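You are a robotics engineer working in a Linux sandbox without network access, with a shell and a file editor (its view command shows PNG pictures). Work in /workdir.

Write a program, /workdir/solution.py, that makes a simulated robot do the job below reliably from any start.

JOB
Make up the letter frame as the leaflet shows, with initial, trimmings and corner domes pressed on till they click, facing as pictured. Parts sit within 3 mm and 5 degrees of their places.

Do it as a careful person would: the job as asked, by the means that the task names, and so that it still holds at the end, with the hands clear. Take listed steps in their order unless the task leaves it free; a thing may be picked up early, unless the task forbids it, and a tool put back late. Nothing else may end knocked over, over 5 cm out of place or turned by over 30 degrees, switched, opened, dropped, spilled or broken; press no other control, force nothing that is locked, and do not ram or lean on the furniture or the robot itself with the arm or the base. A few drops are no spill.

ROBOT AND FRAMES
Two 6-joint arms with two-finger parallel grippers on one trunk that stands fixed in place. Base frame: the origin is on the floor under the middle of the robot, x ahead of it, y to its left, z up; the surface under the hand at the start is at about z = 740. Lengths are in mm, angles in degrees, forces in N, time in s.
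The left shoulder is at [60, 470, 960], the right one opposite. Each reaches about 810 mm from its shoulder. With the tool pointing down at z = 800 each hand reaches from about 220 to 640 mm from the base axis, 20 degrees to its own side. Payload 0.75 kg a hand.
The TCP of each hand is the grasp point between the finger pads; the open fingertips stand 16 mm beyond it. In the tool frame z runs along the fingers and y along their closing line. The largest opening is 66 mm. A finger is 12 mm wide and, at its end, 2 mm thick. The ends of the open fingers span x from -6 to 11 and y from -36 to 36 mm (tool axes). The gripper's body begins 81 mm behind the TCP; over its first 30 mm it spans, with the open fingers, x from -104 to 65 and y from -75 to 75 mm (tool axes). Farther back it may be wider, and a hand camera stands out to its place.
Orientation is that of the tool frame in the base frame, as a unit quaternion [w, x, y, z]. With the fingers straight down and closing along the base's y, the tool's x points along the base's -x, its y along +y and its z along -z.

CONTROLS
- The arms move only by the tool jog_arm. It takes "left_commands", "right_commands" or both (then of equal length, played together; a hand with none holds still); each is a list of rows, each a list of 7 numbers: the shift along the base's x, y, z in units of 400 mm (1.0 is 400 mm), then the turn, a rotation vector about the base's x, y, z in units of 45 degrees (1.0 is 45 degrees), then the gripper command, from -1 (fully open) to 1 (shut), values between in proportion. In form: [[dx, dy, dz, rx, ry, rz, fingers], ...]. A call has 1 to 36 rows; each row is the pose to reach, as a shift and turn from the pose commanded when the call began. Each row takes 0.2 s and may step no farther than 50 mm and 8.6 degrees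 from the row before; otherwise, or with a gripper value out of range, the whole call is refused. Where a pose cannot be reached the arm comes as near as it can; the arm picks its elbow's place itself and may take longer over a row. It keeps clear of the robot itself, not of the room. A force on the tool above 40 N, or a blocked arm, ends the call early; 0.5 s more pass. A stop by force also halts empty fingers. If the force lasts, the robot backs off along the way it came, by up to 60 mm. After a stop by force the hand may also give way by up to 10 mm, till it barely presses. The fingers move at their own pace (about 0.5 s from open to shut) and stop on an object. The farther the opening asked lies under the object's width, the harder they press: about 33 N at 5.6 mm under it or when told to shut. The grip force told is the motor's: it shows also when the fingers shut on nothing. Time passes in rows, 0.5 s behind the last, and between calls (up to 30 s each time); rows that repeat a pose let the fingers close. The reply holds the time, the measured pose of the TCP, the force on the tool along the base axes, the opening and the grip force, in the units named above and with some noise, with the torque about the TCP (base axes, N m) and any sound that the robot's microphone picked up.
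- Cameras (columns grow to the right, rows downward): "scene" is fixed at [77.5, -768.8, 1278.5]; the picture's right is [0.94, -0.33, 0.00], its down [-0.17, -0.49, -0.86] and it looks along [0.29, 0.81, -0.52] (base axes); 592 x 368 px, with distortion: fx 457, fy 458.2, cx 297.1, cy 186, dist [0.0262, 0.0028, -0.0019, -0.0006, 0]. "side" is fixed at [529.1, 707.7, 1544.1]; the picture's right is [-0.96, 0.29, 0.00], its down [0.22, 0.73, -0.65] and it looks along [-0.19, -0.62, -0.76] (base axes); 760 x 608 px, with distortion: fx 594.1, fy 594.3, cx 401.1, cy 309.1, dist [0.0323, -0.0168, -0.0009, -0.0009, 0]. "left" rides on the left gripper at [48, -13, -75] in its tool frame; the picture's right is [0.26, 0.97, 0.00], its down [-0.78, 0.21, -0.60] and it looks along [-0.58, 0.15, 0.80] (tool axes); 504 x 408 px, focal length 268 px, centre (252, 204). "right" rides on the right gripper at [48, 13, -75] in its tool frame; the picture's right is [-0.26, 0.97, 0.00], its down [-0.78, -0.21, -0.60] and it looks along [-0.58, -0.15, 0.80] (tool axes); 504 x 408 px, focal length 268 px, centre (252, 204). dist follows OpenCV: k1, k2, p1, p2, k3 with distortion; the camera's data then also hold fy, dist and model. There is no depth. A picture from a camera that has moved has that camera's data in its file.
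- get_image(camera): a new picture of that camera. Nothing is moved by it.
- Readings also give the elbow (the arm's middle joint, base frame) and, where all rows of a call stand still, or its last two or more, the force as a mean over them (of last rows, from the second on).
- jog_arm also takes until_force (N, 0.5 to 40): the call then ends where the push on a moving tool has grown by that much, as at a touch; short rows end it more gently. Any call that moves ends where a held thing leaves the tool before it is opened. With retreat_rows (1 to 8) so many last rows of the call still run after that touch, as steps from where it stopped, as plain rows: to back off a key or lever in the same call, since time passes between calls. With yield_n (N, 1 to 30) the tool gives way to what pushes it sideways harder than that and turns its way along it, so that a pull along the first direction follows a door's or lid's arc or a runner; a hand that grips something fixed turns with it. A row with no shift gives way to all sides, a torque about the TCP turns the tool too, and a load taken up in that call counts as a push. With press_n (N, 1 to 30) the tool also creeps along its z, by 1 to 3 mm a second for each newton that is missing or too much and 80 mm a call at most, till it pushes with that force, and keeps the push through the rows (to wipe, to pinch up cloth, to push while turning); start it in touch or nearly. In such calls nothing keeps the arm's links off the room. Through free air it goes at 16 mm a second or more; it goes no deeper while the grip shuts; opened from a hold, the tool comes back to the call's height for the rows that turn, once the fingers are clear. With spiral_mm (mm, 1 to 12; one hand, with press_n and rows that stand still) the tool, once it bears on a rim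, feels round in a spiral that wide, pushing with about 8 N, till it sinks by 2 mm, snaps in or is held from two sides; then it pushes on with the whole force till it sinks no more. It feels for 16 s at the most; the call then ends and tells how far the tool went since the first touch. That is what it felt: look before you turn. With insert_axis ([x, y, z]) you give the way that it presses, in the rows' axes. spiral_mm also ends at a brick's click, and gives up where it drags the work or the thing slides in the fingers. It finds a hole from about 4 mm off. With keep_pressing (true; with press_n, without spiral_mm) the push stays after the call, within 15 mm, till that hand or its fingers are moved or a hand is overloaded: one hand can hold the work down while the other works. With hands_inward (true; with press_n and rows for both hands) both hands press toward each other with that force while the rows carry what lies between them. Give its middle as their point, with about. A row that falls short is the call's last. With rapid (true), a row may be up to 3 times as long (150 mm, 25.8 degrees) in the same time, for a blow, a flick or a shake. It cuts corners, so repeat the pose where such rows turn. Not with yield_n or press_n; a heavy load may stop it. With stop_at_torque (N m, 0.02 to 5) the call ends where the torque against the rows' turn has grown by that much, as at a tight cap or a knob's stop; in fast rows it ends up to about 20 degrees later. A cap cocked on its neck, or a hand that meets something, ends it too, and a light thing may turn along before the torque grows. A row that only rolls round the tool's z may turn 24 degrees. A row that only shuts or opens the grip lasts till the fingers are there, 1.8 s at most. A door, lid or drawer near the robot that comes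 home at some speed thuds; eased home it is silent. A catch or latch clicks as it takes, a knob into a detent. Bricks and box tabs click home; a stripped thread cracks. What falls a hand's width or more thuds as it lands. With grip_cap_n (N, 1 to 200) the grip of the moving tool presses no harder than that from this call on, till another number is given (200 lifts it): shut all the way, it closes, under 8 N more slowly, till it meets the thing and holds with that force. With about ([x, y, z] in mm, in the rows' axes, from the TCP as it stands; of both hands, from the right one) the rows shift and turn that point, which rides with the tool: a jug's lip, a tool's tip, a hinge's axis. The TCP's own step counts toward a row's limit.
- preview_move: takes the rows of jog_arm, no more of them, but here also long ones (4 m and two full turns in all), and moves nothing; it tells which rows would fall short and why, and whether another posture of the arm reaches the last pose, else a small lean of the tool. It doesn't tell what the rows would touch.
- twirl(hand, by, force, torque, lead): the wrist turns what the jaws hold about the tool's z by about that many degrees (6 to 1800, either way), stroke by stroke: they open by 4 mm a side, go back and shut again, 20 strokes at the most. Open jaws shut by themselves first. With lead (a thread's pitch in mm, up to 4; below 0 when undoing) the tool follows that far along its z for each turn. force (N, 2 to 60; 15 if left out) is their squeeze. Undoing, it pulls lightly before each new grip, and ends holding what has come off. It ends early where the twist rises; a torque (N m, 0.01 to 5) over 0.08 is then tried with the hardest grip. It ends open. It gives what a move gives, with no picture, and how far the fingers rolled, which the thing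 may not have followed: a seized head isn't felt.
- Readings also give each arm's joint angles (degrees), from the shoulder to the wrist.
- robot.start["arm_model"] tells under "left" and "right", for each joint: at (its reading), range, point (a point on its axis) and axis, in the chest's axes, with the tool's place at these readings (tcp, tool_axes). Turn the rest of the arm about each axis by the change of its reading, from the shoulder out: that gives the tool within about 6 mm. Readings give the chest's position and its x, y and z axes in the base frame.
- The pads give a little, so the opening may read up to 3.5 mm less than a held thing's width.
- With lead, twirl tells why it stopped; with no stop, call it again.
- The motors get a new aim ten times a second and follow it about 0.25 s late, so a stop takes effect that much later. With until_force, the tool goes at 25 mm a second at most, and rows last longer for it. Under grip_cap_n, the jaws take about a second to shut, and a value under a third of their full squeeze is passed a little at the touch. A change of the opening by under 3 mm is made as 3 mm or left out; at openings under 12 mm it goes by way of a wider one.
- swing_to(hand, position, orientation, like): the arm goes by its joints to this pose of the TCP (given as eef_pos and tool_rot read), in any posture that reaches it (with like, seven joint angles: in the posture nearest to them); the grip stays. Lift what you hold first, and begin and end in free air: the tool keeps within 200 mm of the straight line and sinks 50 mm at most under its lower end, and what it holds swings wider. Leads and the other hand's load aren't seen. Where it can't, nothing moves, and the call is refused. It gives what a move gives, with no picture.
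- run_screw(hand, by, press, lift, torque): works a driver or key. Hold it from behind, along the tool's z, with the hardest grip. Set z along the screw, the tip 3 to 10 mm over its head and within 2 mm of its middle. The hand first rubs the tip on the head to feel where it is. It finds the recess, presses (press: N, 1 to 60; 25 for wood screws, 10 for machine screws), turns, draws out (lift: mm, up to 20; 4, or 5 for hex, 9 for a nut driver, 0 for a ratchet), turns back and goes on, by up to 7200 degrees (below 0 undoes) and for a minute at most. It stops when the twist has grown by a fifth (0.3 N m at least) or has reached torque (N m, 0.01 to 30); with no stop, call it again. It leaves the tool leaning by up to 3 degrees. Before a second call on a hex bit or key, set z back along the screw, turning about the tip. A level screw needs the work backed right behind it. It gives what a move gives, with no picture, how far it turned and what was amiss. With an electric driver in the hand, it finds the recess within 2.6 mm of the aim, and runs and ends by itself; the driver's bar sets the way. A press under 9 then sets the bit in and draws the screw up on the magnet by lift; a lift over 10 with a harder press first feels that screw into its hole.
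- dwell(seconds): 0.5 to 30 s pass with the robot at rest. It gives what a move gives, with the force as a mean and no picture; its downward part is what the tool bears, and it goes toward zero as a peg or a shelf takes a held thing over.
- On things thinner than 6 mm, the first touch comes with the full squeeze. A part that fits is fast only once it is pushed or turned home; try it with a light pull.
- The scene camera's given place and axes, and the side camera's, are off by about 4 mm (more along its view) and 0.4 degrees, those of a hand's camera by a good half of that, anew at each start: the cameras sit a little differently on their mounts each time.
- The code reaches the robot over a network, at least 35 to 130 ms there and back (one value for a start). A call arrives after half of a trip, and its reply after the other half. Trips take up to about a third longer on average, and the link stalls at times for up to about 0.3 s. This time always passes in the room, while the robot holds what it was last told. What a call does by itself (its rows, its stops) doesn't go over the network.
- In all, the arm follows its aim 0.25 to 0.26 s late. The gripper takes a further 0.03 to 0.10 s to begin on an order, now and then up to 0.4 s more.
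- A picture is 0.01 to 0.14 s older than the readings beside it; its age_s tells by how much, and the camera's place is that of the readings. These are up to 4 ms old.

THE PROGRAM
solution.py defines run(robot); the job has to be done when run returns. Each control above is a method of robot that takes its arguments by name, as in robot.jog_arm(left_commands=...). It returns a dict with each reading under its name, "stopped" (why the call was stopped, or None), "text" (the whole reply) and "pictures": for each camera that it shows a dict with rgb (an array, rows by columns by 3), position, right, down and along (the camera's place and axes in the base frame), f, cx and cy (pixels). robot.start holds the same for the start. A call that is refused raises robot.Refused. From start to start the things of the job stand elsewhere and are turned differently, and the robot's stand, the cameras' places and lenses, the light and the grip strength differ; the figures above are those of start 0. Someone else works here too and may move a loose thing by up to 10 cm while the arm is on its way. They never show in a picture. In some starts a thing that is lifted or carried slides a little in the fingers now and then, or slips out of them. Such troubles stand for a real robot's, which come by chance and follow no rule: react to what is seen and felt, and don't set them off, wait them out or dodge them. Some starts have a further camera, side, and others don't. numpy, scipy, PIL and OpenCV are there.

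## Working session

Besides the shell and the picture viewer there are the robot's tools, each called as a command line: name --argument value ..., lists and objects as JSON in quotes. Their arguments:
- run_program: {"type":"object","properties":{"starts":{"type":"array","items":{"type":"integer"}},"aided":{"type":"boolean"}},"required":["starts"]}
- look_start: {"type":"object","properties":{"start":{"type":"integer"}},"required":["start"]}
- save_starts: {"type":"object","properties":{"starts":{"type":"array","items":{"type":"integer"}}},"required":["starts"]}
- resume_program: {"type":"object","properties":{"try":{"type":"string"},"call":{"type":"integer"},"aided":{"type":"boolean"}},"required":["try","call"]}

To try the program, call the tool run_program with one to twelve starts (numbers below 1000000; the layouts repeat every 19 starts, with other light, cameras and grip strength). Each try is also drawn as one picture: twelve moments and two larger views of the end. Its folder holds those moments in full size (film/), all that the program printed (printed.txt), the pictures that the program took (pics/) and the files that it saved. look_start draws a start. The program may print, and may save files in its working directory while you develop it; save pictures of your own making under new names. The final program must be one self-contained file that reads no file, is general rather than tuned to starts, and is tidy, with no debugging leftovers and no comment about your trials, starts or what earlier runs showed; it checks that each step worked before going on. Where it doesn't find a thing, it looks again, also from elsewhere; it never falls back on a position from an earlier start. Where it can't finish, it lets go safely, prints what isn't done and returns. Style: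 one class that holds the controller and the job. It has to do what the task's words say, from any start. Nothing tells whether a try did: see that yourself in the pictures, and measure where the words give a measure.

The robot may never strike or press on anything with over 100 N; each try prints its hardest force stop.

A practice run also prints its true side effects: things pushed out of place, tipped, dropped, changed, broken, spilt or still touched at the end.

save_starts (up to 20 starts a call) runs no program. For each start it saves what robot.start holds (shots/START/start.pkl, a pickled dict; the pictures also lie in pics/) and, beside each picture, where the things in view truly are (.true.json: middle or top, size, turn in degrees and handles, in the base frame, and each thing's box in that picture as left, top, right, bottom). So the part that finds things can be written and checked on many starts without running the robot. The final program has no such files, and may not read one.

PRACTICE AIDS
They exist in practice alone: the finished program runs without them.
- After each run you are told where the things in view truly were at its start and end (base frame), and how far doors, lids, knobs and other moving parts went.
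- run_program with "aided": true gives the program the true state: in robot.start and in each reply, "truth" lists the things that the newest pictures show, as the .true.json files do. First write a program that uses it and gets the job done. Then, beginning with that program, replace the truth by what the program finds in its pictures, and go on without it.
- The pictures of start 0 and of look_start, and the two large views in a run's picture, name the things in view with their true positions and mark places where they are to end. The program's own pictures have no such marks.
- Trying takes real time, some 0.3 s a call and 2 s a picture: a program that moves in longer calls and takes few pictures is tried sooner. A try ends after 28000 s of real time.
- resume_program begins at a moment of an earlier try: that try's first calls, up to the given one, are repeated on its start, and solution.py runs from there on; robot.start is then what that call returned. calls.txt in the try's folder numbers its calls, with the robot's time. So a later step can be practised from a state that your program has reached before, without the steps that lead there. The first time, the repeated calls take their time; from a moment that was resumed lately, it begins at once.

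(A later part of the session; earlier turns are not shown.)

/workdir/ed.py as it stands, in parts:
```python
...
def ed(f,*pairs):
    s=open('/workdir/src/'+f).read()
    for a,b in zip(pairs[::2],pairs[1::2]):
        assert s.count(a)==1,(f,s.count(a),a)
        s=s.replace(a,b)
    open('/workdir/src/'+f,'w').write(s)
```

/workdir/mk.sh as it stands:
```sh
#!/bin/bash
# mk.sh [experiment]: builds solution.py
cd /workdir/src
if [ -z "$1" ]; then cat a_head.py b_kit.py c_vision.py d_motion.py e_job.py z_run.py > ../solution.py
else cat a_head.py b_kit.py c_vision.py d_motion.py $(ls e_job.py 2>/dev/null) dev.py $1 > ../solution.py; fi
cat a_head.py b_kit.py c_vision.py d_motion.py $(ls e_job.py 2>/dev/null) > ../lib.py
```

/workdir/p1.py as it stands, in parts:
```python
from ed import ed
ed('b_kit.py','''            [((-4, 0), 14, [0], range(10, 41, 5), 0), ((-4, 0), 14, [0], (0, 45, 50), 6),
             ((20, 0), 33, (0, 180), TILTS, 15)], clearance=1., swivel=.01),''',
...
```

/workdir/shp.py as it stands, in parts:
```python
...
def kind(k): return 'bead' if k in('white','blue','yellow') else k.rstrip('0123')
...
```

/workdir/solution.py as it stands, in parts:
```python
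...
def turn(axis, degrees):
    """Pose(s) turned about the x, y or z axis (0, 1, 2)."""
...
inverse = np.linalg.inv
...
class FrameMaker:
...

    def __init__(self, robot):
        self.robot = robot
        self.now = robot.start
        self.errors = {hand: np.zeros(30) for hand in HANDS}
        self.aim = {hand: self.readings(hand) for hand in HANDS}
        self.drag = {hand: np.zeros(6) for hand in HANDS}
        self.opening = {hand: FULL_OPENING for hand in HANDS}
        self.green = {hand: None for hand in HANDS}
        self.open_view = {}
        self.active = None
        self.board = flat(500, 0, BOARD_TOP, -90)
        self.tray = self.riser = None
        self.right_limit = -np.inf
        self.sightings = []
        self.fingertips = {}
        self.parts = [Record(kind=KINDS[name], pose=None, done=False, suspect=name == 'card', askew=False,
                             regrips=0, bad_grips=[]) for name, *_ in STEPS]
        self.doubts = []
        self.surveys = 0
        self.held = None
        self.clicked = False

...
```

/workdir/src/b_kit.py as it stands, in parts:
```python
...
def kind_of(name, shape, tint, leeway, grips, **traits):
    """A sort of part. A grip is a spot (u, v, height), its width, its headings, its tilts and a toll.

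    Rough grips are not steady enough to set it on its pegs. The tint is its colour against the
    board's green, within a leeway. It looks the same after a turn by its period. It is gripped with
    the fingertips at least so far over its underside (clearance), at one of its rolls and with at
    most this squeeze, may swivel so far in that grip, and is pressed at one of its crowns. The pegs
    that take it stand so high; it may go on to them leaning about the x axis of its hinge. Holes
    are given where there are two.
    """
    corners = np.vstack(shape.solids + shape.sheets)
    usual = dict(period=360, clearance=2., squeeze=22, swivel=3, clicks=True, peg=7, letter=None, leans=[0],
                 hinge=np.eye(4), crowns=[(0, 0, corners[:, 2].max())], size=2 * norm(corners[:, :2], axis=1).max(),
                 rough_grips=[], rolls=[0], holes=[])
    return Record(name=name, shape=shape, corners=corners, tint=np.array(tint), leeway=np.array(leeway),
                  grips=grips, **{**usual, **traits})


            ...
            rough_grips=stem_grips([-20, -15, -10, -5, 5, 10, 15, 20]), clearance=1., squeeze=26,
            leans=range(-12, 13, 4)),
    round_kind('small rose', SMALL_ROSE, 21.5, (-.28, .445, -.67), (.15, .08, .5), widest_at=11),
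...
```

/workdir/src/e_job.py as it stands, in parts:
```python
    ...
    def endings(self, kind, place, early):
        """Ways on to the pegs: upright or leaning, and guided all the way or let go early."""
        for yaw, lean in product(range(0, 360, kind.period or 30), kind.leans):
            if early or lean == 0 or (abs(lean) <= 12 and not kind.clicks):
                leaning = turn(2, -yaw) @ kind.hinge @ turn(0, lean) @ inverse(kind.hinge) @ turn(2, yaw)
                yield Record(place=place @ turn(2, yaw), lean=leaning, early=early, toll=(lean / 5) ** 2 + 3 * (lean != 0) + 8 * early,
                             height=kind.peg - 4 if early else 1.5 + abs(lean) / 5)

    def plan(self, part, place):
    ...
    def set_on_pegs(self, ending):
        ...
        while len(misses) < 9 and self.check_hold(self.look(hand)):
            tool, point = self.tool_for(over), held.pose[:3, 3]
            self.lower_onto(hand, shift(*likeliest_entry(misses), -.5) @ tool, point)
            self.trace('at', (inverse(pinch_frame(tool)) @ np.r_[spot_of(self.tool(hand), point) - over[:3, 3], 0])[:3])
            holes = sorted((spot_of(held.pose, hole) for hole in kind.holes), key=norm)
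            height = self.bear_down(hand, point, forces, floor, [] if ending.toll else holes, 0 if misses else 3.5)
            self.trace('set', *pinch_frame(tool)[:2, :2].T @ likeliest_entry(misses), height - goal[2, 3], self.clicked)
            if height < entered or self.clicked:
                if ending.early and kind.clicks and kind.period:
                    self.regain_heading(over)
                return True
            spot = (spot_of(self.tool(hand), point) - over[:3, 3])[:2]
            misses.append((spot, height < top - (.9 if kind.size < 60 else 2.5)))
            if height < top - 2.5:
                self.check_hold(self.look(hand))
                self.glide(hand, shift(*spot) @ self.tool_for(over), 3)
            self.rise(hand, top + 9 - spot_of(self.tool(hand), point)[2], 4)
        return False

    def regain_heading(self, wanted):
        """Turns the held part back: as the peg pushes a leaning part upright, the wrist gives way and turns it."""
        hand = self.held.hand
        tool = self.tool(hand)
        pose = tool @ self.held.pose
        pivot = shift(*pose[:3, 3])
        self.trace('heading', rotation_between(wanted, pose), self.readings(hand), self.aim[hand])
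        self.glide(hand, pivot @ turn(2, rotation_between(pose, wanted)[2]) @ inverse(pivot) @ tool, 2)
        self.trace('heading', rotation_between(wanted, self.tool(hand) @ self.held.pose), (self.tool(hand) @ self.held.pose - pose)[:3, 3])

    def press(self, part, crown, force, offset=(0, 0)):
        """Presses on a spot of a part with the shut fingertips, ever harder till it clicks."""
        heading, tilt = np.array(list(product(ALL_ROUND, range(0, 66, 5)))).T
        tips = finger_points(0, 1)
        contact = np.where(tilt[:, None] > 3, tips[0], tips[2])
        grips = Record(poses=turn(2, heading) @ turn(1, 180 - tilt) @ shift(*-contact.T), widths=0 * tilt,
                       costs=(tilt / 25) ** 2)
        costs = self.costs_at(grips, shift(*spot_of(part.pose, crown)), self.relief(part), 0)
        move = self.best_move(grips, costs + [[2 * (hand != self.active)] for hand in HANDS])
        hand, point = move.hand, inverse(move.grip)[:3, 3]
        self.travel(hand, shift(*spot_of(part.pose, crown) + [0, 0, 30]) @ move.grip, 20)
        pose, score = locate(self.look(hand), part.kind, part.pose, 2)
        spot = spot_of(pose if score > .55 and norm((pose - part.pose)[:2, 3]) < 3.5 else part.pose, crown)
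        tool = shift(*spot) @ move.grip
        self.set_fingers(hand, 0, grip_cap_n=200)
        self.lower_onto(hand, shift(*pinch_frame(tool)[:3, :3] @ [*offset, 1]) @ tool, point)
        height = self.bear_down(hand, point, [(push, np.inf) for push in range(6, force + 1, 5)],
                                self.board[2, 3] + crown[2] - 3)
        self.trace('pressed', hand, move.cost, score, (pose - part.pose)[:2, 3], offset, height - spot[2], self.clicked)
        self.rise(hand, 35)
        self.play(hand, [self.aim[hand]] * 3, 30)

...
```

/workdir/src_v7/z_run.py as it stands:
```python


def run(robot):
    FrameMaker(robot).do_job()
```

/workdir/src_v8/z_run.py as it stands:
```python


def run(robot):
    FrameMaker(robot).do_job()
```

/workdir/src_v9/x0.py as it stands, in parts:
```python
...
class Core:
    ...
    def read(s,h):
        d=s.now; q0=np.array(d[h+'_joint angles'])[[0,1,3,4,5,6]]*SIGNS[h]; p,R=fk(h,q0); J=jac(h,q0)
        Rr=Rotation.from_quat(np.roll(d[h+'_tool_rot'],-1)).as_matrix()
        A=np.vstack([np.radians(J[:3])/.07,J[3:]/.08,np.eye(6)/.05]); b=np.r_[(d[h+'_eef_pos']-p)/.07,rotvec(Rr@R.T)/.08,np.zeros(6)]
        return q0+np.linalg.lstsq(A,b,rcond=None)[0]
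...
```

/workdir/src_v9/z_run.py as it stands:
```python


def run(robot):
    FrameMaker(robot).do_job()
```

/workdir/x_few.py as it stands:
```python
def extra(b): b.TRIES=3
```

```bash
cd /workdir; python3 - <<'EOF'
import os,re
os.chdir('/workdir')
from ed import ed
s=open('src/e_job.py').read()
a=s.index("    def regain_heading"); b=s.index("    def press(self, part, crown")
s=s[:a]+s[b:]
open('src/e_job.py','w').write(s)
ed('e_job.py', """                if ending.early and kind.clicks and kind.period:
                    self.regain_heading(over)
""", "",
"""                leaning = turn(2, -yaw) @ kind.hinge @ turn(0, lean) @ inverse(kind.hinge) @ turn(2, yaw)
                yield Record(place=place @ turn(2, yaw), lean=leaning, early=early, toll=(lean / 5) ** 2 + 3 * (lean != 0) + 8 * early,
                             height=kind.peg - 4 if early else 1.5 + abs(lean) / 5)
""", """                leaning = kind.hinge @ turn(0, lean) @ inverse(kind.hinge)
                yield Record(place=place @ turn(2, yaw), early=early,
                             lean=turn(2, -yaw - kind.veer * lean) @ leaning @ turn(2, yaw),
                             toll=(lean / 5) ** 2 + 3 * (lean != 0) + 8 * early,
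                             height=kind.peg - 4 if early else 1.5 + abs(lean) / 5)
""")
ed('b_kit.py', "            leans=range(-12, 13, 4)),", "            leans=range(-12, 13, 4), veer=.35),",
"rough_grips=[], rolls", "veer=0, rough_grips=[], rolls")
EOF
python3 resume2.py 041_start296:64:11:12:1152 x_few.py; python3 -c "import ast;ast.parse(open('solution.py').read())"; python3 plans.py 11 2>&1 | tail -24 | cut -c1-150
```

```text
041_start296 1873.2 [(11, 'leaf sprig'), (12, 'long moulding'), (13, 'long moulding')]
11  c:L0>L45l4(9) i:R45(8) yb:R40 wb:R35 bb:R30 lr:R45 sr:R35 mr:R0>R30 sr:R20>L30 lr:R0>L20 b:R25>L35 ls:R40>L40l12e(25) lm:L35l24e(44) lm:L20 sm:L-1
```

resume_program --try "041_start296" --call 1216

```text
start 296: the program ran to its end; ended at 2131 s after 160 calls; force stops 0; side effects: none; picture: runs/045_start296/film.png
truly, at the start (base frame, mm): long moulding middle [591.0, 177.0, 746.0], turned -6.0 degrees; short moulding middle [477.0, 236.0, 746.0], turned -1.0 degrees; long moulding middle [551.0, 315.0, 746.0], turned -5.0 degrees; short moulding middle [576.0, 395.0, 746.0], turned -5.0 degrees; mount card middle [430.0, 58.0, 752.0], turned 6.0 degrees; dotted initial middle [420.0, -83.0, 746.0], turned -45.0 degrees; corner dome middle [479.0, -221.0, 751.0], turned -87.0 degrees; corner dome middle [487.0, -395.0, 751.0], turned -87.0 degrees; corner dome middle [542.0, -276.0, 751.0], turned -87.0 degrees; corner dome middle [604.0, -332.0, 751.0], turned -87.0 degrees; large rose middle [602.0, -274.0, 755.0], turned -87.0 degrees; large rose middle [484.0, -337.0, 755.0], turned -17.0 degrees; small rose middle [539.0, -218.0, 753.0], turned -57.0 degrees; small rose middle [667.0, -387.0, 753.0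], turned 53.0 degrees; medium rose middle [547.0, -392.0, 754.0], turned -77.0 degrees; leaf sprig middle [667.0, -219.0, 753.0], turned -37.0 degrees
truly, at the end (base frame, mm): long moulding middle [591.0, 177.0, 746.0], turned -6.0 degrees; short moulding middle [477.0, 236.0, 746.0], turned -1.0 degrees; long moulding middle [551.0, 315.0, 746.0], turned -5.0 degrees; short moulding middle [576.0, 395.0, 746.0], turned -5.0 degrees; mount card middle [607.0, 19.0, 750.0], turned -89.0 degrees; dotted initial middle [607.0, 19.0, 758.0], turned -90.0 degrees; corner dome middle [480.0, -221.0, 751.0], turned -87.0 degrees; corner dome middle [488.0, -395.0, 751.0], turned -87.0 degrees; corner dome middle [543.0, -276.0, 751.0], turned -87.0 degrees; corner dome middle [605.0, -331.0, 751.0], turned -87.0 degrees; large rose middle [632.0, -48.0, 759.0], turned -88.0 degrees; large rose middle [546.0, 86.0, 759.0], turned -90.0 degrees; small rose middle [597.0, -31.0, 757.0], turned -91.0 degrees; small rose middle [585.0, 71.0, 757.0], turned -90.0 degrees; medium rose middle [570.0, -55.0, 758.0], turned -89.0 degrees; leaf sprig middle [540.0, -49.0, 757.0], turned -83.0 degrees
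FAILED leaf sprig the leaf sprig is on its peg but would not turn
calls 160 pictures 24 cpu 4
```

```bash
cd /workdir; cat runs/045_start296/trace.txt | cut -c1-200
```

```text
8 ===== leaf sprig [59.0 -50.0] cpu 0
13 inspect leaf sprig 0.54 0.84 [389.3 -26.8 740.0] -14.21 [0.2 0.1]
13 plan left 27.87 tilt 40.00 rest (lean 12.00 True)
17 above left 0.58 [2.3 1.3] -0.49
25    push 0.1/8 0.2/4 side [0.0 -0.1]
25 rise 2.30
32 between 0.70 [-0.5 -0.1] -0.80
37 shut 13.60 0.64 [-1.1 -0.4 0.4] -0.76
44 hover 0.65 [0.3 -0.2] -0.02 0.30 13.60
50    push -0.5/6 -0.2/1 side [0.2 -0.8]
51 felt 3.16 0.80 [-1.4 0.1]
53 hover 0.54 [-0.4 0.0] 3.69 1.06 13.60
60 at [-0.5 -0.2 -0.3]
64    push -1.1/6 -1.6/6 -4.2/6 -4.2/3 side [0.9 -1.4]
64 set 0.00 0.00 2.50 False
68 unsure 0.48 [4.0 1.1 0.0] -6.55
74 placed 0.65 [1.0 0.3 0.0] -3.71
74 straighten left 15.89 3.71
84 twisted 13.30
88 placed 0.63 [1.4 1.0 1.5] 6.62
88 straighten left 11.82 -6.62
   >> 98 heard: snap
99 twisted 10.10
103 placed 0.74 [-0.1 0.2 1.5] 6.78
103 straighten left 21.38 -6.78
123 twisted 10.10
127 placed 0.61 [1.2 1.0 0.0] 6.66
127 straighten left 21.42 -6.66
140 twisted 10.10
144 placed 0.62 [1.2 1.2 0.0] 6.43
144 FAILED the leaf sprig is on its peg but would not turn
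```

```bash
cd /workdir; sed -i 's/veer=.35/veer=.25/' src/b_kit.py; cat src/a_head.py
```

```text
"""Makes up the rose letter frame with two soft arms and their hand cameras.

The arms are first calibrated on the pegs of the board. Each part is then found by its colour,
measured by fitting its outline, gripped, measured again in the fingers, set on its peg and
pressed home. Lengths are in mm, angles in degrees, forces in N; poses are 4 x 4 matrices.
"""
from itertools import product
from types import SimpleNamespace as Record

import cv2
import numpy as np
from scipy.optimize import least_squares
from scipy.spatial import ConvexHull
from scipy.spatial.transform import Rotation


# ---------------------------------------------------------------- geometry

def turn(axis, degrees):
    """Pose(s) turned about the x, y or z axis (0, 1, 2)."""
    angle = np.radians(degrees)
    pose = np.broadcast_to(np.eye(4), np.shape(angle) + (4, 4)).copy()
    i, j = (axis + 1) % 3, (axis + 2) % 3
    pose[..., i, i] = pose[..., j, j] = np.cos(angle)
    pose[..., j, i], pose[..., i, j] = np.sin(angle), -np.sin(angle)
    return pose


def shift(x=0., y=0., z=0.):
    """Pose(s) moved without a turn."""
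    offset = np.stack(np.broadcast_arrays(x, y, z), -1)
    pose = np.broadcast_to(np.eye(4), offset.shape[:-1] + (4, 4)).copy()
    pose[..., :3, 3] = offset
    return pose


def screw(step):
    """Pose from a shift and a rotation vector, six numbers in all."""
    pose = shift(*step[:3])
    pose[:3, :3] = cv2.Rodrigues(np.radians(np.array(step[3:], float)))[0]
    return pose


def rotation_between(start, end):
    """Rotation vector, in the outer axes, that turns one pose into the other."""
    matrix = end[..., :3, :3] @ np.swapaxes(start[..., :3, :3], -1, -2)
    return Rotation.from_matrix(matrix).as_rotvec(degrees=True)


def moved(pose, points):
    return points @ np.swapaxes(pose[..., :3, :3], -1, -2) + pose[..., None, :3, 3]


def spot_of(pose, point):
    return pose[..., :3, :3] @ np.array(point, float) + pose[..., :3, 3]


def flat(x, y, z, yaw):
    return shift(x, y, z) @ turn(2, yaw)


def yaw_of(pose):
    return np.degrees(np.arctan2(pose[..., 1, 0], pose[..., 0, 0]))


def slope_of(pose):
    return np.degrees(np.arccos(np.clip(pose[..., 2, 2], -1, 1)))


def lowest_side(pose):
    """The way, about its own z axis, in which a sloping thing is lowest."""
    return np.degrees(np.arctan2(-pose[2, 1], -pose[2, 0]))


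def wrapped(degrees, period=360):
    return (degrees + period / 2) % period - period / 2


inverse = np.linalg.inv
norm = np.linalg.norm


# ---------------------------------------------------------------- the robot

HANDS = ('left', 'right')
SIDE = {'left': 1, 'right': -1}
SHOULDER = {'left': np.array([60., 470, 960]), 'right': np.array([60., -470, 960])}
JOINT_SIGNS = {'left': np.array([-1, 1, 1, -1, 1, -1]), 'right': np.ones(6)}
ELBOW_OFFSET, LINK, WRIST_TO_TCP = 59.55, 300., 199.7
STIFFNESS = np.array([6e3, 6e3, 7e3, 2e3, 2e3, 2e3])    # N mm for each degree of lag
FULL_OPENING = 66.
JOINT_CEILING = np.array([175, 69.9, 178, 175, 126, 175])
TOUCH_GIVE = .2    # how far the fingertips seem to sink into what they touch
PINCH = np.array([4., 0., 12.])    # the spot between the pads that holds a part, in tool axes
OPEN_TIPS = np.array([[3.3, 33, 16.5], [3.3, -33, 16.5]])
FINGER_ROOT = [(-9, 0, -40.5), (22.7, 14, -40.5), (22.7, 18.6, -40.5), (-9, 18.6, -40.5)]
FINGER_IN_VIEW = [np.array(FINGER_ROOT + corners) for corners in (    # blade and carriage; y counts from the pad
    list(product((-1.6, 8.2), (0, 1.5), [16.5])),
    [(-12, 0, -66), (-10, 30, -42), (31.5, 30, -42), (31.5, 30, -62), (24, 14, -62)])]
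CAMERA_MOUNT = {hand: shift(48, -13 * SIDE[hand], -75) @ turn(2, 90 - 15 * SIDE[hand])
                @ turn(0, -36.47) for hand in HANDS}
# Spread of an arm's unknowns: each joint's offset, sag and run-out; the camera's shift and turn.
ERROR_SPREAD = np.repeat([3., 3., .6, 2.2, 5., .3], [6, 6, 12, 2, 1, 3])


def joint_frames(hand, joints):
    """Frames of the six joints and, last, of the tool."""
    waist = shift(*SHOULDER[hand]) @ turn(2, joints[..., 0])
    upper = waist @ turn(1, joints[..., 1])
    fore = upper @ shift(ELBOW_OFFSET, 0, LINK) @ turn(1, joints[..., 2])
    roll = fore @ shift(z=LINK) @ turn(2, joints[..., 3])
    wrist = roll @ turn(1, joints[..., 4])
    spin = wrist @ turn(2, joints[..., 5])
    return waist, upper, fore, roll, wrist, spin, spin @ shift(z=WRIST_TO_TCP)


def forward(hand, joints):
    return joint_frames(hand, joints)[-1]


def jacobian(hand, joints, point=(0, 0, 0)):
    """Shift (per radian) and turn of a tool point with each joint."""
    *frames, tool = joint_frames(hand, joints)
    tip = spot_of(tool, point)
    axes = [frame[..., :3, axis] for frame, axis in zip(frames, (2, 1, 1, 2, 1, 2))]
    return np.stack([np.concatenate([np.cross(axis, tip - frame[..., :3, 3]), axis], -1)
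                     for frame, axis in zip(frames, axes)], -1)


def arm_joints(hand, wrist):
    """Waist, shoulder and elbow for a place of the wrist; a stretched arm if out of reach."""
    x, y, z = np.moveaxis(wrist - SHOULDER[hand], -1, 0)
    upper, radius = np.hypot(LINK, ELBOW_OFFSET), np.hypot(x, y)
    span = np.clip(np.hypot(radius, z), 10, upper + LINK - 1e-3)
    line = np.arctan2(radius, z)
    shoulder = line - np.arccos((upper ** 2 + span ** 2 - LINK ** 2) / (2 * upper * span))
    shoulder = shoulder - np.arctan2(ELBOW_OFFSET, LINK)
    forearm = line + np.arccos((LINK ** 2 + span ** 2 - upper ** 2) / (2 * LINK * span))
    return np.degrees(np.stack([np.arctan2(y, x), shoulder, forearm - shoulder], -1))


def backward(hand, pose):
    arm = arm_joints(hand, pose[..., :3, 3] - WRIST_TO_TCP * pose[..., :3, 2])
    rest = turn(1, -arm[..., 1] - arm[..., 2]) @ turn(2, -arm[..., 0]) @ pose
    wrist = [np.arctan2(rest[..., 1, 2], rest[..., 0, 2]), np.radians(slope_of(rest)),
             np.arctan2(rest[..., 2, 1], -rest[..., 2, 0])]
    return np.concatenate([arm, np.degrees(np.stack(wrist, -1))], -1)


def joint_error(hand, joints, errors):
    """How far the joints truly lie from their readings."""
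    offset, sag, sine, cosine = errors[:24].reshape(4, 6)
    load, angles = jacobian(hand, joints)[..., 2, :] / 1000, np.radians(joints)
    return offset + sag * load + sine * np.sin(angles) + cosine * np.cos(angles)


def camera_mount(hand, errors):
    return CAMERA_MOUNT[hand] @ screw(errors[24:])


def camera_pose(hand, joints, errors):
    return forward(hand, joints + joint_error(hand, joints, errors)) @ camera_mount(hand, errors)


def play_of_joints(hand, joints):
    """Middle and half width of the band in which friction holds a joint off its command."""
    friction = np.zeros_like(joints) + [.17, .3, .3, .22, .22, .22]
    friction[..., 1] += .0016 * abs(jacobian(hand, joints)[..., 2, 1])
    return friction * [0, -1, 0, 0, 0, 0] - [0, .45, .25, .03, .17, .03], friction


def strain(joints):
    """Cost of a posture; over 100 it is past a joint's limit or has a straight wrist."""
    value = np.concatenate([joints[..., [1]], -joints[..., [2, 4]], abs(joints[..., 3:])], -1)
    easy, limit = np.array([[54, -40, -36, 110, 105, 140], [68.5, -17, -14, 155, 121, 167]])
    share = np.maximum(value - easy, 0) / (limit - easy)
    return (2 * share ** 2 + np.where(share < 1.09, 6 * share ** 12, 100 * share)).sum(-1)


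def pointing(heading, tilt):
    """Tool pose about the pinch: fingers tilted from straight down toward a heading."""
    return turn(2, heading) @ turn(1, 180 - np.asarray(tilt, float)) @ shift(*-PINCH)


def pinch_frame(tool):
    """Level axes at a tool's pinch: x along its heading, y along the fingers' closing line."""
    return flat(*spot_of(tool, PINCH), yaw_of(tool @ turn(2, 90)) - 90)


def tip_drop(tilt):
    """How far the lowest corner of the fingertips lies under the pinch."""
    return 4.5 * np.cos(np.radians(tilt)) + np.sin(np.radians(tilt)) * np.where(tilt > 0, 4.2, -5.6)


def finger_points(opening, side):
    """Points on one finger, from its tip up to its carriage, in tool axes."""
    depths = np.array([0, 4, 9, 15, 22, 30, 42, 57.])
    blade = [(8.2 + .255 * d - across * (9.8 + .385 * d), opening / 2 + out * (1.5 + .3 * d), 16.5 - d)
             for d, across, out in product(depths, (0, .5, 1), (0, 1))]
    carriage = list(product((-10, 31.5), opening / 2 + np.array([0, 15, 30]), (-42, -62)))
    return np.array(blade + carriage) * [1, side, 1]


def hand_points(hand, opening):
    """Points on the fingers, the gripper's body, the block on its back and the camera."""
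    body = [*product((-34, 34), (-75, -38, 0, 38, 75), (-81, -111)), *product((-104, -70), (-32, 32), (-95, -140))]
    camera = [(x, y - 13 * SIDE[hand], z) for x, z in ((55, -69), (65, -83), (41, -80)) for y in (-11, 0, 11)]
    return np.vstack([finger_points(opening, 1), finger_points(opening, -1), body, camera])


def stand_gap(hand, joints):
    """How far the hand, going by its readings, stays off the robot's stand."""
    x, _, z = np.moveaxis(moved(forward(hand, joints), hand_points(hand, FULL_OPENING)) - [170, 0, 830], -1, 0)
    return np.where((x > 0) & (z > 0), np.hypot(x, z), np.maximum(x, z)).min(-1)
```

```bash
cd /workdir; cat src/c_vision.py
```

```text
# ---------------------------------------------------------------- pictures

def make_view(picture, pose=None, mount=None, opening=None):
    """A picture with its camera; for a hand camera, also where the fingers hide the scene."""
    if pose is None:
        pose = shift(*picture['position'])
        pose[:3, :3] = np.array([picture[axis] for axis in ('right', 'down', 'along')]).T
    light = cv2.GaussianBlur(np.float32(picture['rgb'] / 255) ** 2.2, (0, 0), .6)
    view = Record(light=light, image=255 * light ** (1 / 2.2), pose=pose, focal=picture['f'],
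                  centre=np.array([picture['cx'], picture['cy']]) - .5,
                  clear=np.zeros(light.shape[:2], np.uint8))
    view.clear[2:-2, 2:-2] = 1
    if mount is not None:
        mounted = Record(**{**vars(view), 'pose': mount})
        for piece, side in product(FINGER_IN_VIEW, (1, -1)):
            hull = cv2.convexHull(np.int32(project(mounted, (piece + [0, opening / 2, 0]) * [1, side, 1]).round()))
            cv2.fillConvexPoly(view.clear, hull, 0)
            cv2.polylines(view.clear, [hull], True, 0, 5)
    return view


def project(view, points):
    local = (points - view.pose[..., None, :3, 3]) @ view.pose[..., :3, :3]
    return local[..., :2] / np.maximum(local[..., 2:], 2) * view.focal + view.centre


def on_plane(view, pixels, height):
    rays = np.c_[(pixels - view.centre) / view.focal, np.ones(len(pixels))] @ view.pose[:3, :3].T
    return view.pose[:3, 3] + rays * (height - view.pose[2, 3]) / np.minimum(rays[:, 2:], -1e-3)


def sample(image, pixels):
    pixels = np.float32(pixels)
    if pixels.size == 0:
        return np.zeros(pixels.shape[:-1] + image.shape[2:], image.dtype)
    values = cv2.remap(image, pixels[None] if pixels.ndim == 2 else pixels, None, cv2.INTER_LINEAR)
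    return values[0] if pixels.ndim == 2 else values


def overhead(view, corner, cells, pitch):
    """The picture laid on a level plane, rows along x and columns along y, and what shows of it."""
    grid = np.moveaxis(np.mgrid[:cells[0], :cells[1], :1][..., 0], 0, -1) * pitch + corner
    pixels = project(view, grid)
    return sample(view.image, pixels), sample(view.clear, pixels) > 0


def greenness(image):
    """Hardly changed by shade, or by warm or cool light."""
    return np.log(image + 4) @ [-1, 2, -1]


def board_in(view):
    """Pose of the green patch that is most like the board in size, and how far off that size is."""
    corner, pitch = np.array([200, -450, BOARD_TOP]), 3.
    image, shown = overhead(view, corner, (200, 300), pitch)
    green = cv2.morphologyEx(np.uint8((greenness(image) > .4) & shown), cv2.MORPH_OPEN, np.ones((3, 3)))
    best = (np.inf, None)
    for outline in cv2.findContours(green, cv2.RETR_EXTERNAL, cv2.CHAIN_APPROX_NONE)[0]:
        middle, size, angle = cv2.minAreaRect(outline[:, 0, ::-1].astype(np.float32))
        misfit = abs(np.sort(size)[::-1] * pitch / BOARD_SIZE - 1).sum()
        misfit += abs(cv2.contourArea(outline) * pitch ** 2 / np.prod(BOARD_SIZE) - 1)
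        if misfit < best[0]:
            x, y = corner[:2] + np.array(middle) * pitch
            best = (misfit, flat(x, y, BOARD_TOP, wrapped(angle, 90) - 90))
    return best


def peg_spots(view):
    """Middles of the small wooden spots that lie wholly on green."""
    red = np.log((view.image[..., 0] + 4) / (view.image[..., 1] + 4))
    around = (cv2.medianBlur(np.uint8(np.clip(128 + 200 * red, 0, 255)), 31) - 128.) / 200
    green = greenness(view.image) > .35
    count, labels, boxes, _ = cv2.connectedComponentsWithStats(np.uint8(red - around > .17))
    spots = []
    for label, (x, y, width, height, area) in enumerate(boxes):
        box = np.s_[y - 3:y + height + 3, x - 3:x + width + 3]
        if not (10 < area < 500 and area > .4 * width * height and min(x, y) >= 3
                and view.clear[box].all()):
            continue
        spot = np.uint8(labels[box] == label)
        near, inner, outer = (cv2.dilate(spot, np.ones((size, size))) for size in (3, 5, 7))
        ring = outer > inner
        low, high = np.median(red[box][ring]), np.percentile(red[box][spot > 0], 70)
        if green[box][ring].mean() > .95 and red[box][ring].max() < low + .6 * (high - low):
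            weight = np.clip(((red[box] - low) / (high - low) - .2) / .6, 0, 1) * near
            spots.append((np.mgrid[box] * weight).sum((1, 2))[::-1] / weight.sum())
    return np.array(spots).reshape(-1, 2)


def match_pegs(view, board, doubt):
    """Pairs the spots with the pegs by their pattern; gives peg numbers and pixels."""
    pixels = peg_spots(view)
    seen = on_plane(view, pixels, board[2, 3] + 4)[:, :2] @ [1, 1j]
    known = moved(board, PEGS)[:, :2] @ [1, 1j]
    pairs = np.argwhere(abs(seen[:, None] - known) < doubt)
    best, numbers, good = 0, np.zeros(len(seen), int), np.zeros(len(seen), bool)
    for (i, a), (j, b) in product(pairs, pairs):
        scale = (known[a] - known[b]) / (seen[i] - seen[j]) if i < j else 0
        if abs(scale - 1) < .3:
            gaps = abs((known[a] + scale * (seen - seen[i]))[:, None] - known)
            score = np.maximum(0, 1 - gaps.min(1) / 8).sum()
            if score > best:
                best, numbers, good = score, gaps.argmin(1), gaps.min(1) < 8
    return numbers[good], pixels[good]



def outlines(view, shape, pose):
    """Closed loops of model points that together bound a shape's silhouette."""
    hulls = [cv2.convexHull(np.float32(project(view, moved(pose, solid))), returnPoints=False)[:, 0]
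             for solid in shape.solids]
    return [solid[hull] for solid, hull in zip(shape.solids, hulls)] + shape.sheets


def silhouette(view, shape, pose):
    mask = np.zeros_like(view.clear)
    for loop in outlines(view, shape, pose):
        cv2.fillPoly(mask, [np.int32(16 * project(view, moved(pose, loop)))], 1, shift=4)
    return mask


def contour(view, shape, pose):
    """Model points where the picture should have an edge, and the edges' normals there."""
    if shape.edges is not None:
        shown = sample(view.clear, project(view, moved(pose, shape.edges[:, :3]))) > 0
        return np.hsplit(shape.edges[shown], [3])
    mask, bounds, result = silhouette(view, shape, pose), outlines(view, shape, pose), []
    for number, loop in enumerate(bounds + shape.marks + outlines(view, shape_of(shape.tops), pose)):
        loop = np.vstack([loop, loop[0]])
        way = np.r_[0, np.cumsum(norm(np.diff(loop, axis=0), axis=1))]
        stations = np.linspace(0, way[-1], int(way[-1]) + 2)
        points = np.stack([np.interp(stations, way, column) for column in loop.T], -1)
        tangents = np.diff(project(view, moved(pose, points)), axis=0)
        normals = tangents[:, ::-1] * [1, -1] / (norm(tangents, axis=1, keepdims=True) + 1e-9)
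        points = np.stack([np.interp(stations[1:] - stations[1] / 2, way, column) for column in loop.T], -1)
        pixels = project(view, moved(pose, points))
        inner = sample(mask, pixels + 1.8 * normals) & sample(mask, pixels - 1.8 * normals)
        shown = (sample(view.clear, pixels) > 0) & ((inner == 0) | (number >= len(bounds)))
        result.append(np.c_[points, normals][shown])
    return np.hsplit(np.vstack(result), [3])


def colour_change(ratios):
    """Size of a relative change, in which hue counts for more than shade."""
    shade = ratios.mean(-1)
    return np.hypot(shade, 3 * norm(ratios - shade[..., None], axis=-1))


def edges_across(view, pixels, normals, reach):
    """Places and weights of the changes of colour along the normals through some pixels."""
    offsets = np.arange(-reach - 1, reach + 1.1, .5)
    line = pixels[:, None] + normals[:, None] * offsets[:, None]
    beside = .8 * normals[:, None, ::-1] * [1, -1]
    profile = sample(view.light, line + beside) + sample(view.light, line - beside)
    change = profile[:, 2:] - profile[:, :-2]
    strength = colour_change(change / (profile.mean(1, keepdims=True) + .01))
    contrast = colour_change(change / (profile[:, 2:] + profile[:, :-2] + .02))
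    before, here, after = strength[:, :-2], strength[:, 1:-1], strength[:, 2:]
    peak = (here >= before) & (here > after) & (sample(view.clear, line)[:, 2:-2] > 0)
    places = offsets[2:-2] + peak * .25 * (after - before) / (2 * here - before - after + 1e-9)
    return places, peak * (contrast ** 2 / (contrast ** 2 + .1 ** 2))[:, 1:-1]


def traced(view, twin, shape, pose):
    """The shape with the very edges that two pictures from one place both show on it, to follow it by."""
    shades = np.log(view.image + 10)
    slopes = np.stack([cv2.Sobel(shades, -1, 1, 0), cv2.Sobel(shades, -1, 0, 1)], -1)
    slopes = np.take_along_axis(slopes, norm(slopes, axis=-1).argmax(-1)[..., None, None], 2)[:, :, 0]
    edges = cv2.Canny(*np.int16(100 * np.moveaxis(slopes, -1, 0)), 20, 35, L2gradient=True)
    rows, columns = np.nonzero(edges * view.clear * cv2.dilate(silhouette(view, shape, pose), np.ones((5, 5))))
    normals = slopes[rows, columns] / norm(slopes[rows, columns], axis=1, keepdims=True)
    pixels = np.c_[columns, rows]
    places, weights = edges_across(twin, pixels, normals, 2)
    weights = weights * (abs(places) < 1)
    pixels = pixels + normals * ((places * weights).sum(1) / (weights.sum(1) + 1e-6))[:, None]
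    camera = inverse(pose) @ view.pose
    rays = np.c_[(pixels - view.centre) / view.focal, np.ones(len(pixels))] @ camera[:3, :3].T
    depths = []
    for piece in shape.solids + shape.sheets:
        planes = ConvexHull(np.vstack([piece, piece - [0, 0, .5]])).equations
        rates = rays @ planes[:, :3].T
        crossings = -(planes @ camera[:, 3]) / (rates + 1e-9)
        entry, leaving = np.where(rates < 0, crossings, 0).max(1), np.where(rates > 0, crossings, 1e4).min(1)
        depths.append(np.minimum(entry, (entry + leaving) / 2) + 1e4 * np.maximum(np.ceil(entry - leaving), 0))
    points = camera[:3, 3] + rays * (np.min(depths, 0) % 1e4)[:, None]
    return Record(**{**vars(shape), 'dotted': False, 'edges': np.c_[points, normals][weights.sum(1) > .5]})


def without_dots(view, pose):
    """The view with the small bright dots taken off a thing that lies at this pose."""
    size = int(4.5 * view.focal / max(norm((view.pose - pose)[:3, 3]), 50)) | 1
    disc = cv2.getStructuringElement(cv2.MORPH_ELLIPSE, (size, size))
    return Record(**{**vars(view), 'light': cv2.morphologyEx(view.light, cv2.MORPH_OPEN, disc)})


def fit_outline(views, shape, pose, spread, frame=None, blurs=(4, 3, 2, 1.3, .9, .7)):
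    """Moves a shape onto the edges in some pictures; gives its pose and the share of its outline found.

    The spread tells how far it may shift and turn along the axes of a frame, or along its own.
    """
    frame = pose if frame is None else frame
    views = [without_dots(view, pose) for view in views] if shape.dotted else views
    relative, step, spread = inverse(frame) @ pose, np.zeros(6), np.array(spread, float)
    for blur in blurs:
        poses, found = np.array([frame @ screw(step + probe) @ relative for probe in .1 * np.eye(7, 6, -1)]), []
        for view in views:
            points, normals = contour(view, shape, poses[0])
            if len(points) < 12:
                return pose, 0.
            pixels = project(view, moved(poses, points))
            found.append((((pixels[1:] - pixels[0]) * normals).sum(-1).T / .1 * spread,
                          *edges_across(view, pixels[0], normals, np.ceil(2.5 * blur))))
        rates, places, weights = map(np.vstack, zip(*found))
        change = np.zeros(6)
        for _ in range(3):
            likely = weights * np.exp(-.5 * ((places - (rates @ change)[:, None]) / blur) ** 2)
            trust = 3 / (1 + len(rates) / 100) / (likely.sum(1) + .15)
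            change = np.linalg.solve(rates.T * (trust * likely.sum(1)) @ rates + np.eye(6),
                                     rates.T @ (trust * (likely * places).sum(1)) - step / spread)
        step = step + change * spread
    return frame @ screw(step) @ relative, likely.max(1).mean()


def fingertips_in(views, mount):
    """Pixels of both open fingertips, from pictures in which only the dark fingers stay the same."""
    still = np.percentile([view.light[..., 1] for view in views], 80, 0)
    mounted, pixels = Record(**{**vars(views[0]), 'pose': mount}), []
    for side, tip in zip((1, -1), OPEN_TIPS):
        blade = shape_of([finger_points(FULL_OPENING, side)[:-12]])
        guess = project(mounted, tip[None])[0]
        mounted.clear = cv2.circle(np.zeros_like(mounted.clear), np.int32(guess), 30, 1, -1)
        bright = np.median(still[mounted.clear > silhouette(mounted, blade, np.eye(4))])
        mounted.light = np.float32(np.clip(still / bright, .3, .75))[..., None].repeat(3, -1)
        pose, score = fit_outline([mounted], blade, np.eye(4), [9, 9, .01, .01, .01, .01], shift(*tip),
                                  (6, 4, 3, 2, 2, 1.3, .9, .7))
        pixels.append(project(mounted, moved(pose, tip[None]))[0] if score > .5 else guess)
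    return np.array(pixels)


def tints_of(image, green):
    """Red and blue against green, and brightness, each set against the board's colour."""
    return (np.log(image + 4) - np.log(green + 4)) @ np.array([[1, 0, 0], [-1, -1, 1], [0, 1, 0]])


def balanced(tints, shown):
    """Takes out a picture's own exposure and cast, going by the board, table and tray in it."""
    gaps = (tints[shown][::7, None] - BACKGROUNDS).reshape(-1, 3)
    gaps = gaps[norm(gaps * [1, 1, .12], axis=1) < .07]
    return tints - np.median(gaps, 0) if len(gaps) > 50 else tints


def likeness(tints, kind):
    return np.exp(-.5 * (((tints - kind.tint) / kind.leeway) ** 2).sum(-1))


def mosaic(views, corner, cells, pitch, aside=0):
    """Tints of the table from above, each cell from the view that stands most nearly so far aside of it."""
    best, tints = np.zeros(cells), np.full((*cells, 3), 9.)
    grid = np.moveaxis(np.mgrid[:cells[0], :cells[1]], 0, -1) * pitch + corner
    for view in views:
        image, shown = overhead(view, np.r_[corner, BOARD_TOP + 6], cells, pitch)
        height = view.pose[2, 3] - BOARD_TOP
        quality = shown * height / (height ** 2 + (norm(grid - view.pose[:2, 3], axis=-1) - aside) ** 2)
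        tints[quality > best] = balanced(tints_of(image, view.green), shown)[quality > best]
        best = np.maximum(best, quality)
    return Record(tints=tints, corner=corner, pitch=pitch, grid=grid, free=np.zeros(cells, np.float32))


def paint(chart, corner, pitch, shape, pose, value=None):
    """Draws a shape from above on a chart of the table, with a value or else with its height."""
    pieces = [moved(pose, piece) for piece in shape.solids + shape.sheets]
    for number in np.argsort([piece[:, 2].max() for piece in pieces]):
        cells = np.int32(16 * (pieces[number][:, 1::-1] - corner[::-1]) / pitch)
        outline = cv2.convexHull(cells) if number < len(shape.solids) else cells
        cv2.fillPoly(chart, [outline], pieces[number][:, 2].max() if value is None else value, shift=4)


def best_match(chart, kind, prior=1.):
    """Where a patch of a kind's colour and outline stands out most: its score, x, y and yaw."""
    like = np.float32(np.minimum(1.4 * likeness(chart.tints, kind), 1)) * chart.free
    half, best = int((kind.size / 2 + 12) / chart.pitch), (-1, 0, 0, 0)
    all_round = kind.grips and kind.grips[0][2] is ALL_ROUND
    for yaw in [0] if all_round else np.arange(0, kind.period, min(20, 600 / kind.size)):
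        inside = np.zeros((2 * half + 1,) * 2, np.uint8)
        paint(inside, np.full(2, -half * chart.pitch), chart.pitch, kind.shape, turn(2, yaw), 1)
        distance = cv2.distanceTransform(1 - inside, cv2.DIST_L2, 3) * chart.pitch
        ring = (distance > 3) & (distance < 10)
        scores = cv2.filter2D(like, -1, inside / inside.sum() - ring / ring.sum(), borderType=cv2.BORDER_CONSTANT)
        scores = scores * prior
        cell = np.unravel_index(scores.argmax(), scores.shape)
        best = max(best, (scores[cell], *(chart.corner + chart.pitch * np.array(cell)), yaw))
    return best


def strike_out(chart, part):
    """Takes a known part off a chart; of a large one only its own colour, since others may lie on it."""
    taken = np.zeros_like(chart.free)
    paint(taken, chart.corner, chart.pitch, part.kind.shape, part.pose, 1)
    if part.done and part.kind.size > 60:
        taken *= cv2.morphologyEx(np.float32(likeness(chart.tints, part.kind) > .1), cv2.MORPH_OPEN, np.ones((3, 3)))
        chart.free *= 1 - cv2.dilate(taken, np.ones((3, 3)))
    else:
        chart.free *= 1 - cv2.dilate(taken, np.ones((5, 5)))


def read_letter(view, kind, pose):
    """Shifts and turns a bead's pose so that it lies under its letter; also gives a score up to 1."""
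    rows, columns = np.mgrid[-44:45, -44:45] / 4
    face = np.stack([columns, -rows, np.full_like(rows, BEAD_TOP)], -1)
    shades = np.log(sample(view.image, project(view, moved(pose, face))).sum(-1) + 10)
    ink = cv2.morphologyEx(shades, cv2.MORPH_BLACKHAT, cv2.getStructuringElement(cv2.MORPH_ELLIPSE, (13, 13)))
    best = (-1, 0, 0, 0)
    for yaw in range(360):
        warp = cv2.getRotationMatrix2D((10, 11), yaw, 2) + [[0, 0, 16], [0, 0, 15]]
        template = cv2.warpAffine(LETTERS[kind.letter], warp, (53, 53))
        _, match, _, (column, row) = cv2.minMaxLoc(cv2.matchTemplate(ink, template, cv2.TM_CCOEFF_NORMED))
        best = max(best, (match, (column - 18) / 4, (18 - row) / 4, yaw))
    match, u, v, yaw = best
    return pose @ flat(u, v, 0, yaw), 3 * match - 2


def best_fit(views, shape, starts, *arguments):
    return max((fit_outline(views, shape, start, *arguments) for start in starts), key=lambda fit: fit[1])


def locate(view, kind, pose, leeway):
    """Sharpens where a level part lies, by its letter or its outline; also gives a score up to 1."""
    if kind.letter:
        return read_letter(view, kind, pose)
    return best_fit([view], kind.shape, NEARBY @ pose, [leeway, leeway, .01, .01, .01, 4 if kind.period else .01])


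def follow(view, shape, pose, spread, frame):
    """Finds a traced shape again after it may have slid or turned; also gives a score up to 1."""
    moves = [step * axis for axis in np.diag(spread) if axis.max() > 1 for step in (-3, -2, -1, 1, 2, 3)]
    starts = [frame @ screw(move) @ inverse(frame) @ pose for move in [np.zeros(6)] + moves]
    return best_fit([view], shape, starts, spread, frame, (2, 1.3, .9, .7))


def measure(view, kind, pose):
    """Fits a level part whose place is known roughly and whose facing may be unknown."""
    yaws = np.arange(0, 360, 18 if kind.period and not kind.letter else 360)
    starts = pose @ (turn(2, yaws) if kind.size < 150 else shift(np.arange(-50, 51, 10)))

    def fitted(start):
        found, score = fit_outline([view], kind.shape, start, [5, 5, 1, .3, .3, 12])
        return flat(*found[:2, 3], start[2, 3], yaw_of(found)), score

    fits = sorted(map(fitted, starts), key=lambda fit: -fit[1])
    fits += [fitted(start) for found, _ in fits[:3] for start in shift([3, -3, 0, 0], [0, 0, 3, -3]) @ found]
    pose, score = max(fits, key=lambda fit: fit[1])
    return read_letter(view, kind, pose) if kind.letter else (pose, score)


def measure_askew(views, kind, pose):
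    """Fits a part that may lie at any slope to several pictures, starting from its best level pose."""
    middle = shift(z=kind.corners[:, 2].max() / 2)
    slopes = (20, 40, 65, 90, 125, 180) if kind.size < 60 else (6, 14)
    tips = [np.eye(4)] + [turn(2, way) @ turn(0, slope) @ turn(2, -way) for slope in slopes for way in range(0, 360, 45)]
    ray = (views[0].pose - pose)[:3, 3]
    starts = [shift(*lift * ray / ray[2]) @ pose @ middle @ tip @ inverse(middle) for tip in tips for lift in (0, 7)]
    if kind.size > 150:
        starts += [pose @ shift(along, across, 4) @ middle @ turn(0, roll) @ inverse(middle)
                   for along, across, roll in product(range(-45, 46, 9), (-5, 5), (-90, -40, 0, 40, 90))]
    spread = [5, 5, 5] + [min(15, 500 / kind.size)] * 3
    rough = sorted((fit_outline(views, kind.shape, start, spread, start @ middle, (4, 3, 2)) for start in starts),
                   key=lambda fit: -fit[1])
    return best_fit(views, kind.shape, [found for found, _ in rough[:8]], spread)
```

```bash
cd /workdir; cat > strip.py <<'EOF'
# removes the trace calls from solution.py
import ast,re
s=open('solution.py').read(); L=s.split('\n'); kill=set()
for n in ast.walk(ast.parse(s)):
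    if isinstance(n,ast.Expr) and isinstance(n.value,ast.Call) and getattr(n.value.func,'attr','')=='trace': kill|=set(range(n.lineno-1,n.end_lineno))
    if isinstance(n,ast.FunctionDef) and n.name=='trace': kill|=set(range(n.lineno-1,n.end_lineno+1))
s='\n'.join(l for i,l in enumerate(L) if i not in kill)
s=re.sub(r'\n{4,}','\n\n\n',s)
open('solution.py','w').write(s)
# unused locals
t=ast.parse(s)
for f in ast.walk(t):
    if isinstance(f,ast.FunctionDef):
        st={n.id for n in ast.walk(f) if isinstance(n,ast.Name) and isinstance(n.ctx,ast.Store)}|{a.arg for a in f.args.args}
        ld={n.id for n in ast.walk(f) if isinstance(n,ast.Name) and isinstance(n.ctx,ast.Load)}
        u=st-ld-{'_','self'}
        if u: print('unused',f.name,u)
names={n.id for n in ast.walk(t) if isinstance(n,ast.Name) and isinstance(n.ctx,ast.Load)}|{n.attr for n in ast.walk(t) if isinstance(n,ast.Attribute)}
for n in ast.walk(t):
    if isinstance(n,ast.FunctionDef) and n.name not in names and n.name not in('run','__init__'): print('unused def',n.name)
for n in t.body:
    if isinstance(n,ast.Assign):
        for x in ast.walk(n):
            if isinstance(x,ast.Name) and isinstance(x.ctx,ast.Store) and x.id.isupper() and x.id not in names: print('unused const',x.id)
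for i,l in enumerate(s.split('\n'),1):
    if len(l)>120: print(i,len(l),l.strip()[:70])
EOF
./mk.sh; python3 strip.py; wc solution.py
```

```text
unused peg_spots {'count'}
unused press {'height'}
248 122 return Record(solids=list(solids), sheets=list(sheets), marks=list(mar
270 124 [13.4, 13.1, 11.8, 10.8, 10.9, 12.5, 14.4, 14.9, 13.9, 12.6, 12.4, 13.
271 123 11.5, 11.7, 12.5, 13.1, 13, 12.9, 12.4, 11.9, 12.8, 14.2, 15.1, 15.2, 
275 123 17.1, 16.3, 14.9, 12.8, 13.4, 15.4, 16.9, 17.1, 16.6, 16.3, 16.1, 14.7
276 122 [11.1, 11.7, 12.5, 12.9, 12.9, 13, 12.5, 11.1, 11.1, 11.7, 11.9, 11.9,
281 121 13.2, 13.7, 13.9, 13.8, 13.3, 12.4, 13.6, 14.1, 13.8, 13.9, 14.1, 14, 
290 121 [(3, 5.3), (5.3, 10.1), (9.7, 12.8), (13.7, 14.3), (17.3, 14.2), (19.3
356 122 return [(spot_of(turn(2, heading), (-4.5 - abs(heading) / 20, 0, 0)), 
370 122 [((0, v, 0), 57.5, (90, 270), TILTS, 0) for v in range(-30, 31, 15)], 
831 121 tips = [np.eye(4)] + [turn(2, way) @ turn(0, slope) @ turn(2, -way) fo
1018 124 """Joints that keep a tool point in place with less of the shoulder, b
1405 125 costs[near_limit] = np.maximum(*[strain(self.joints_for(hand, shift(z=
1494 128 pose, score = best_fit([view], kind.shape, NEARBY @ part.pose, [3, 3, 
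  1835  12591 101189 solution.py
```

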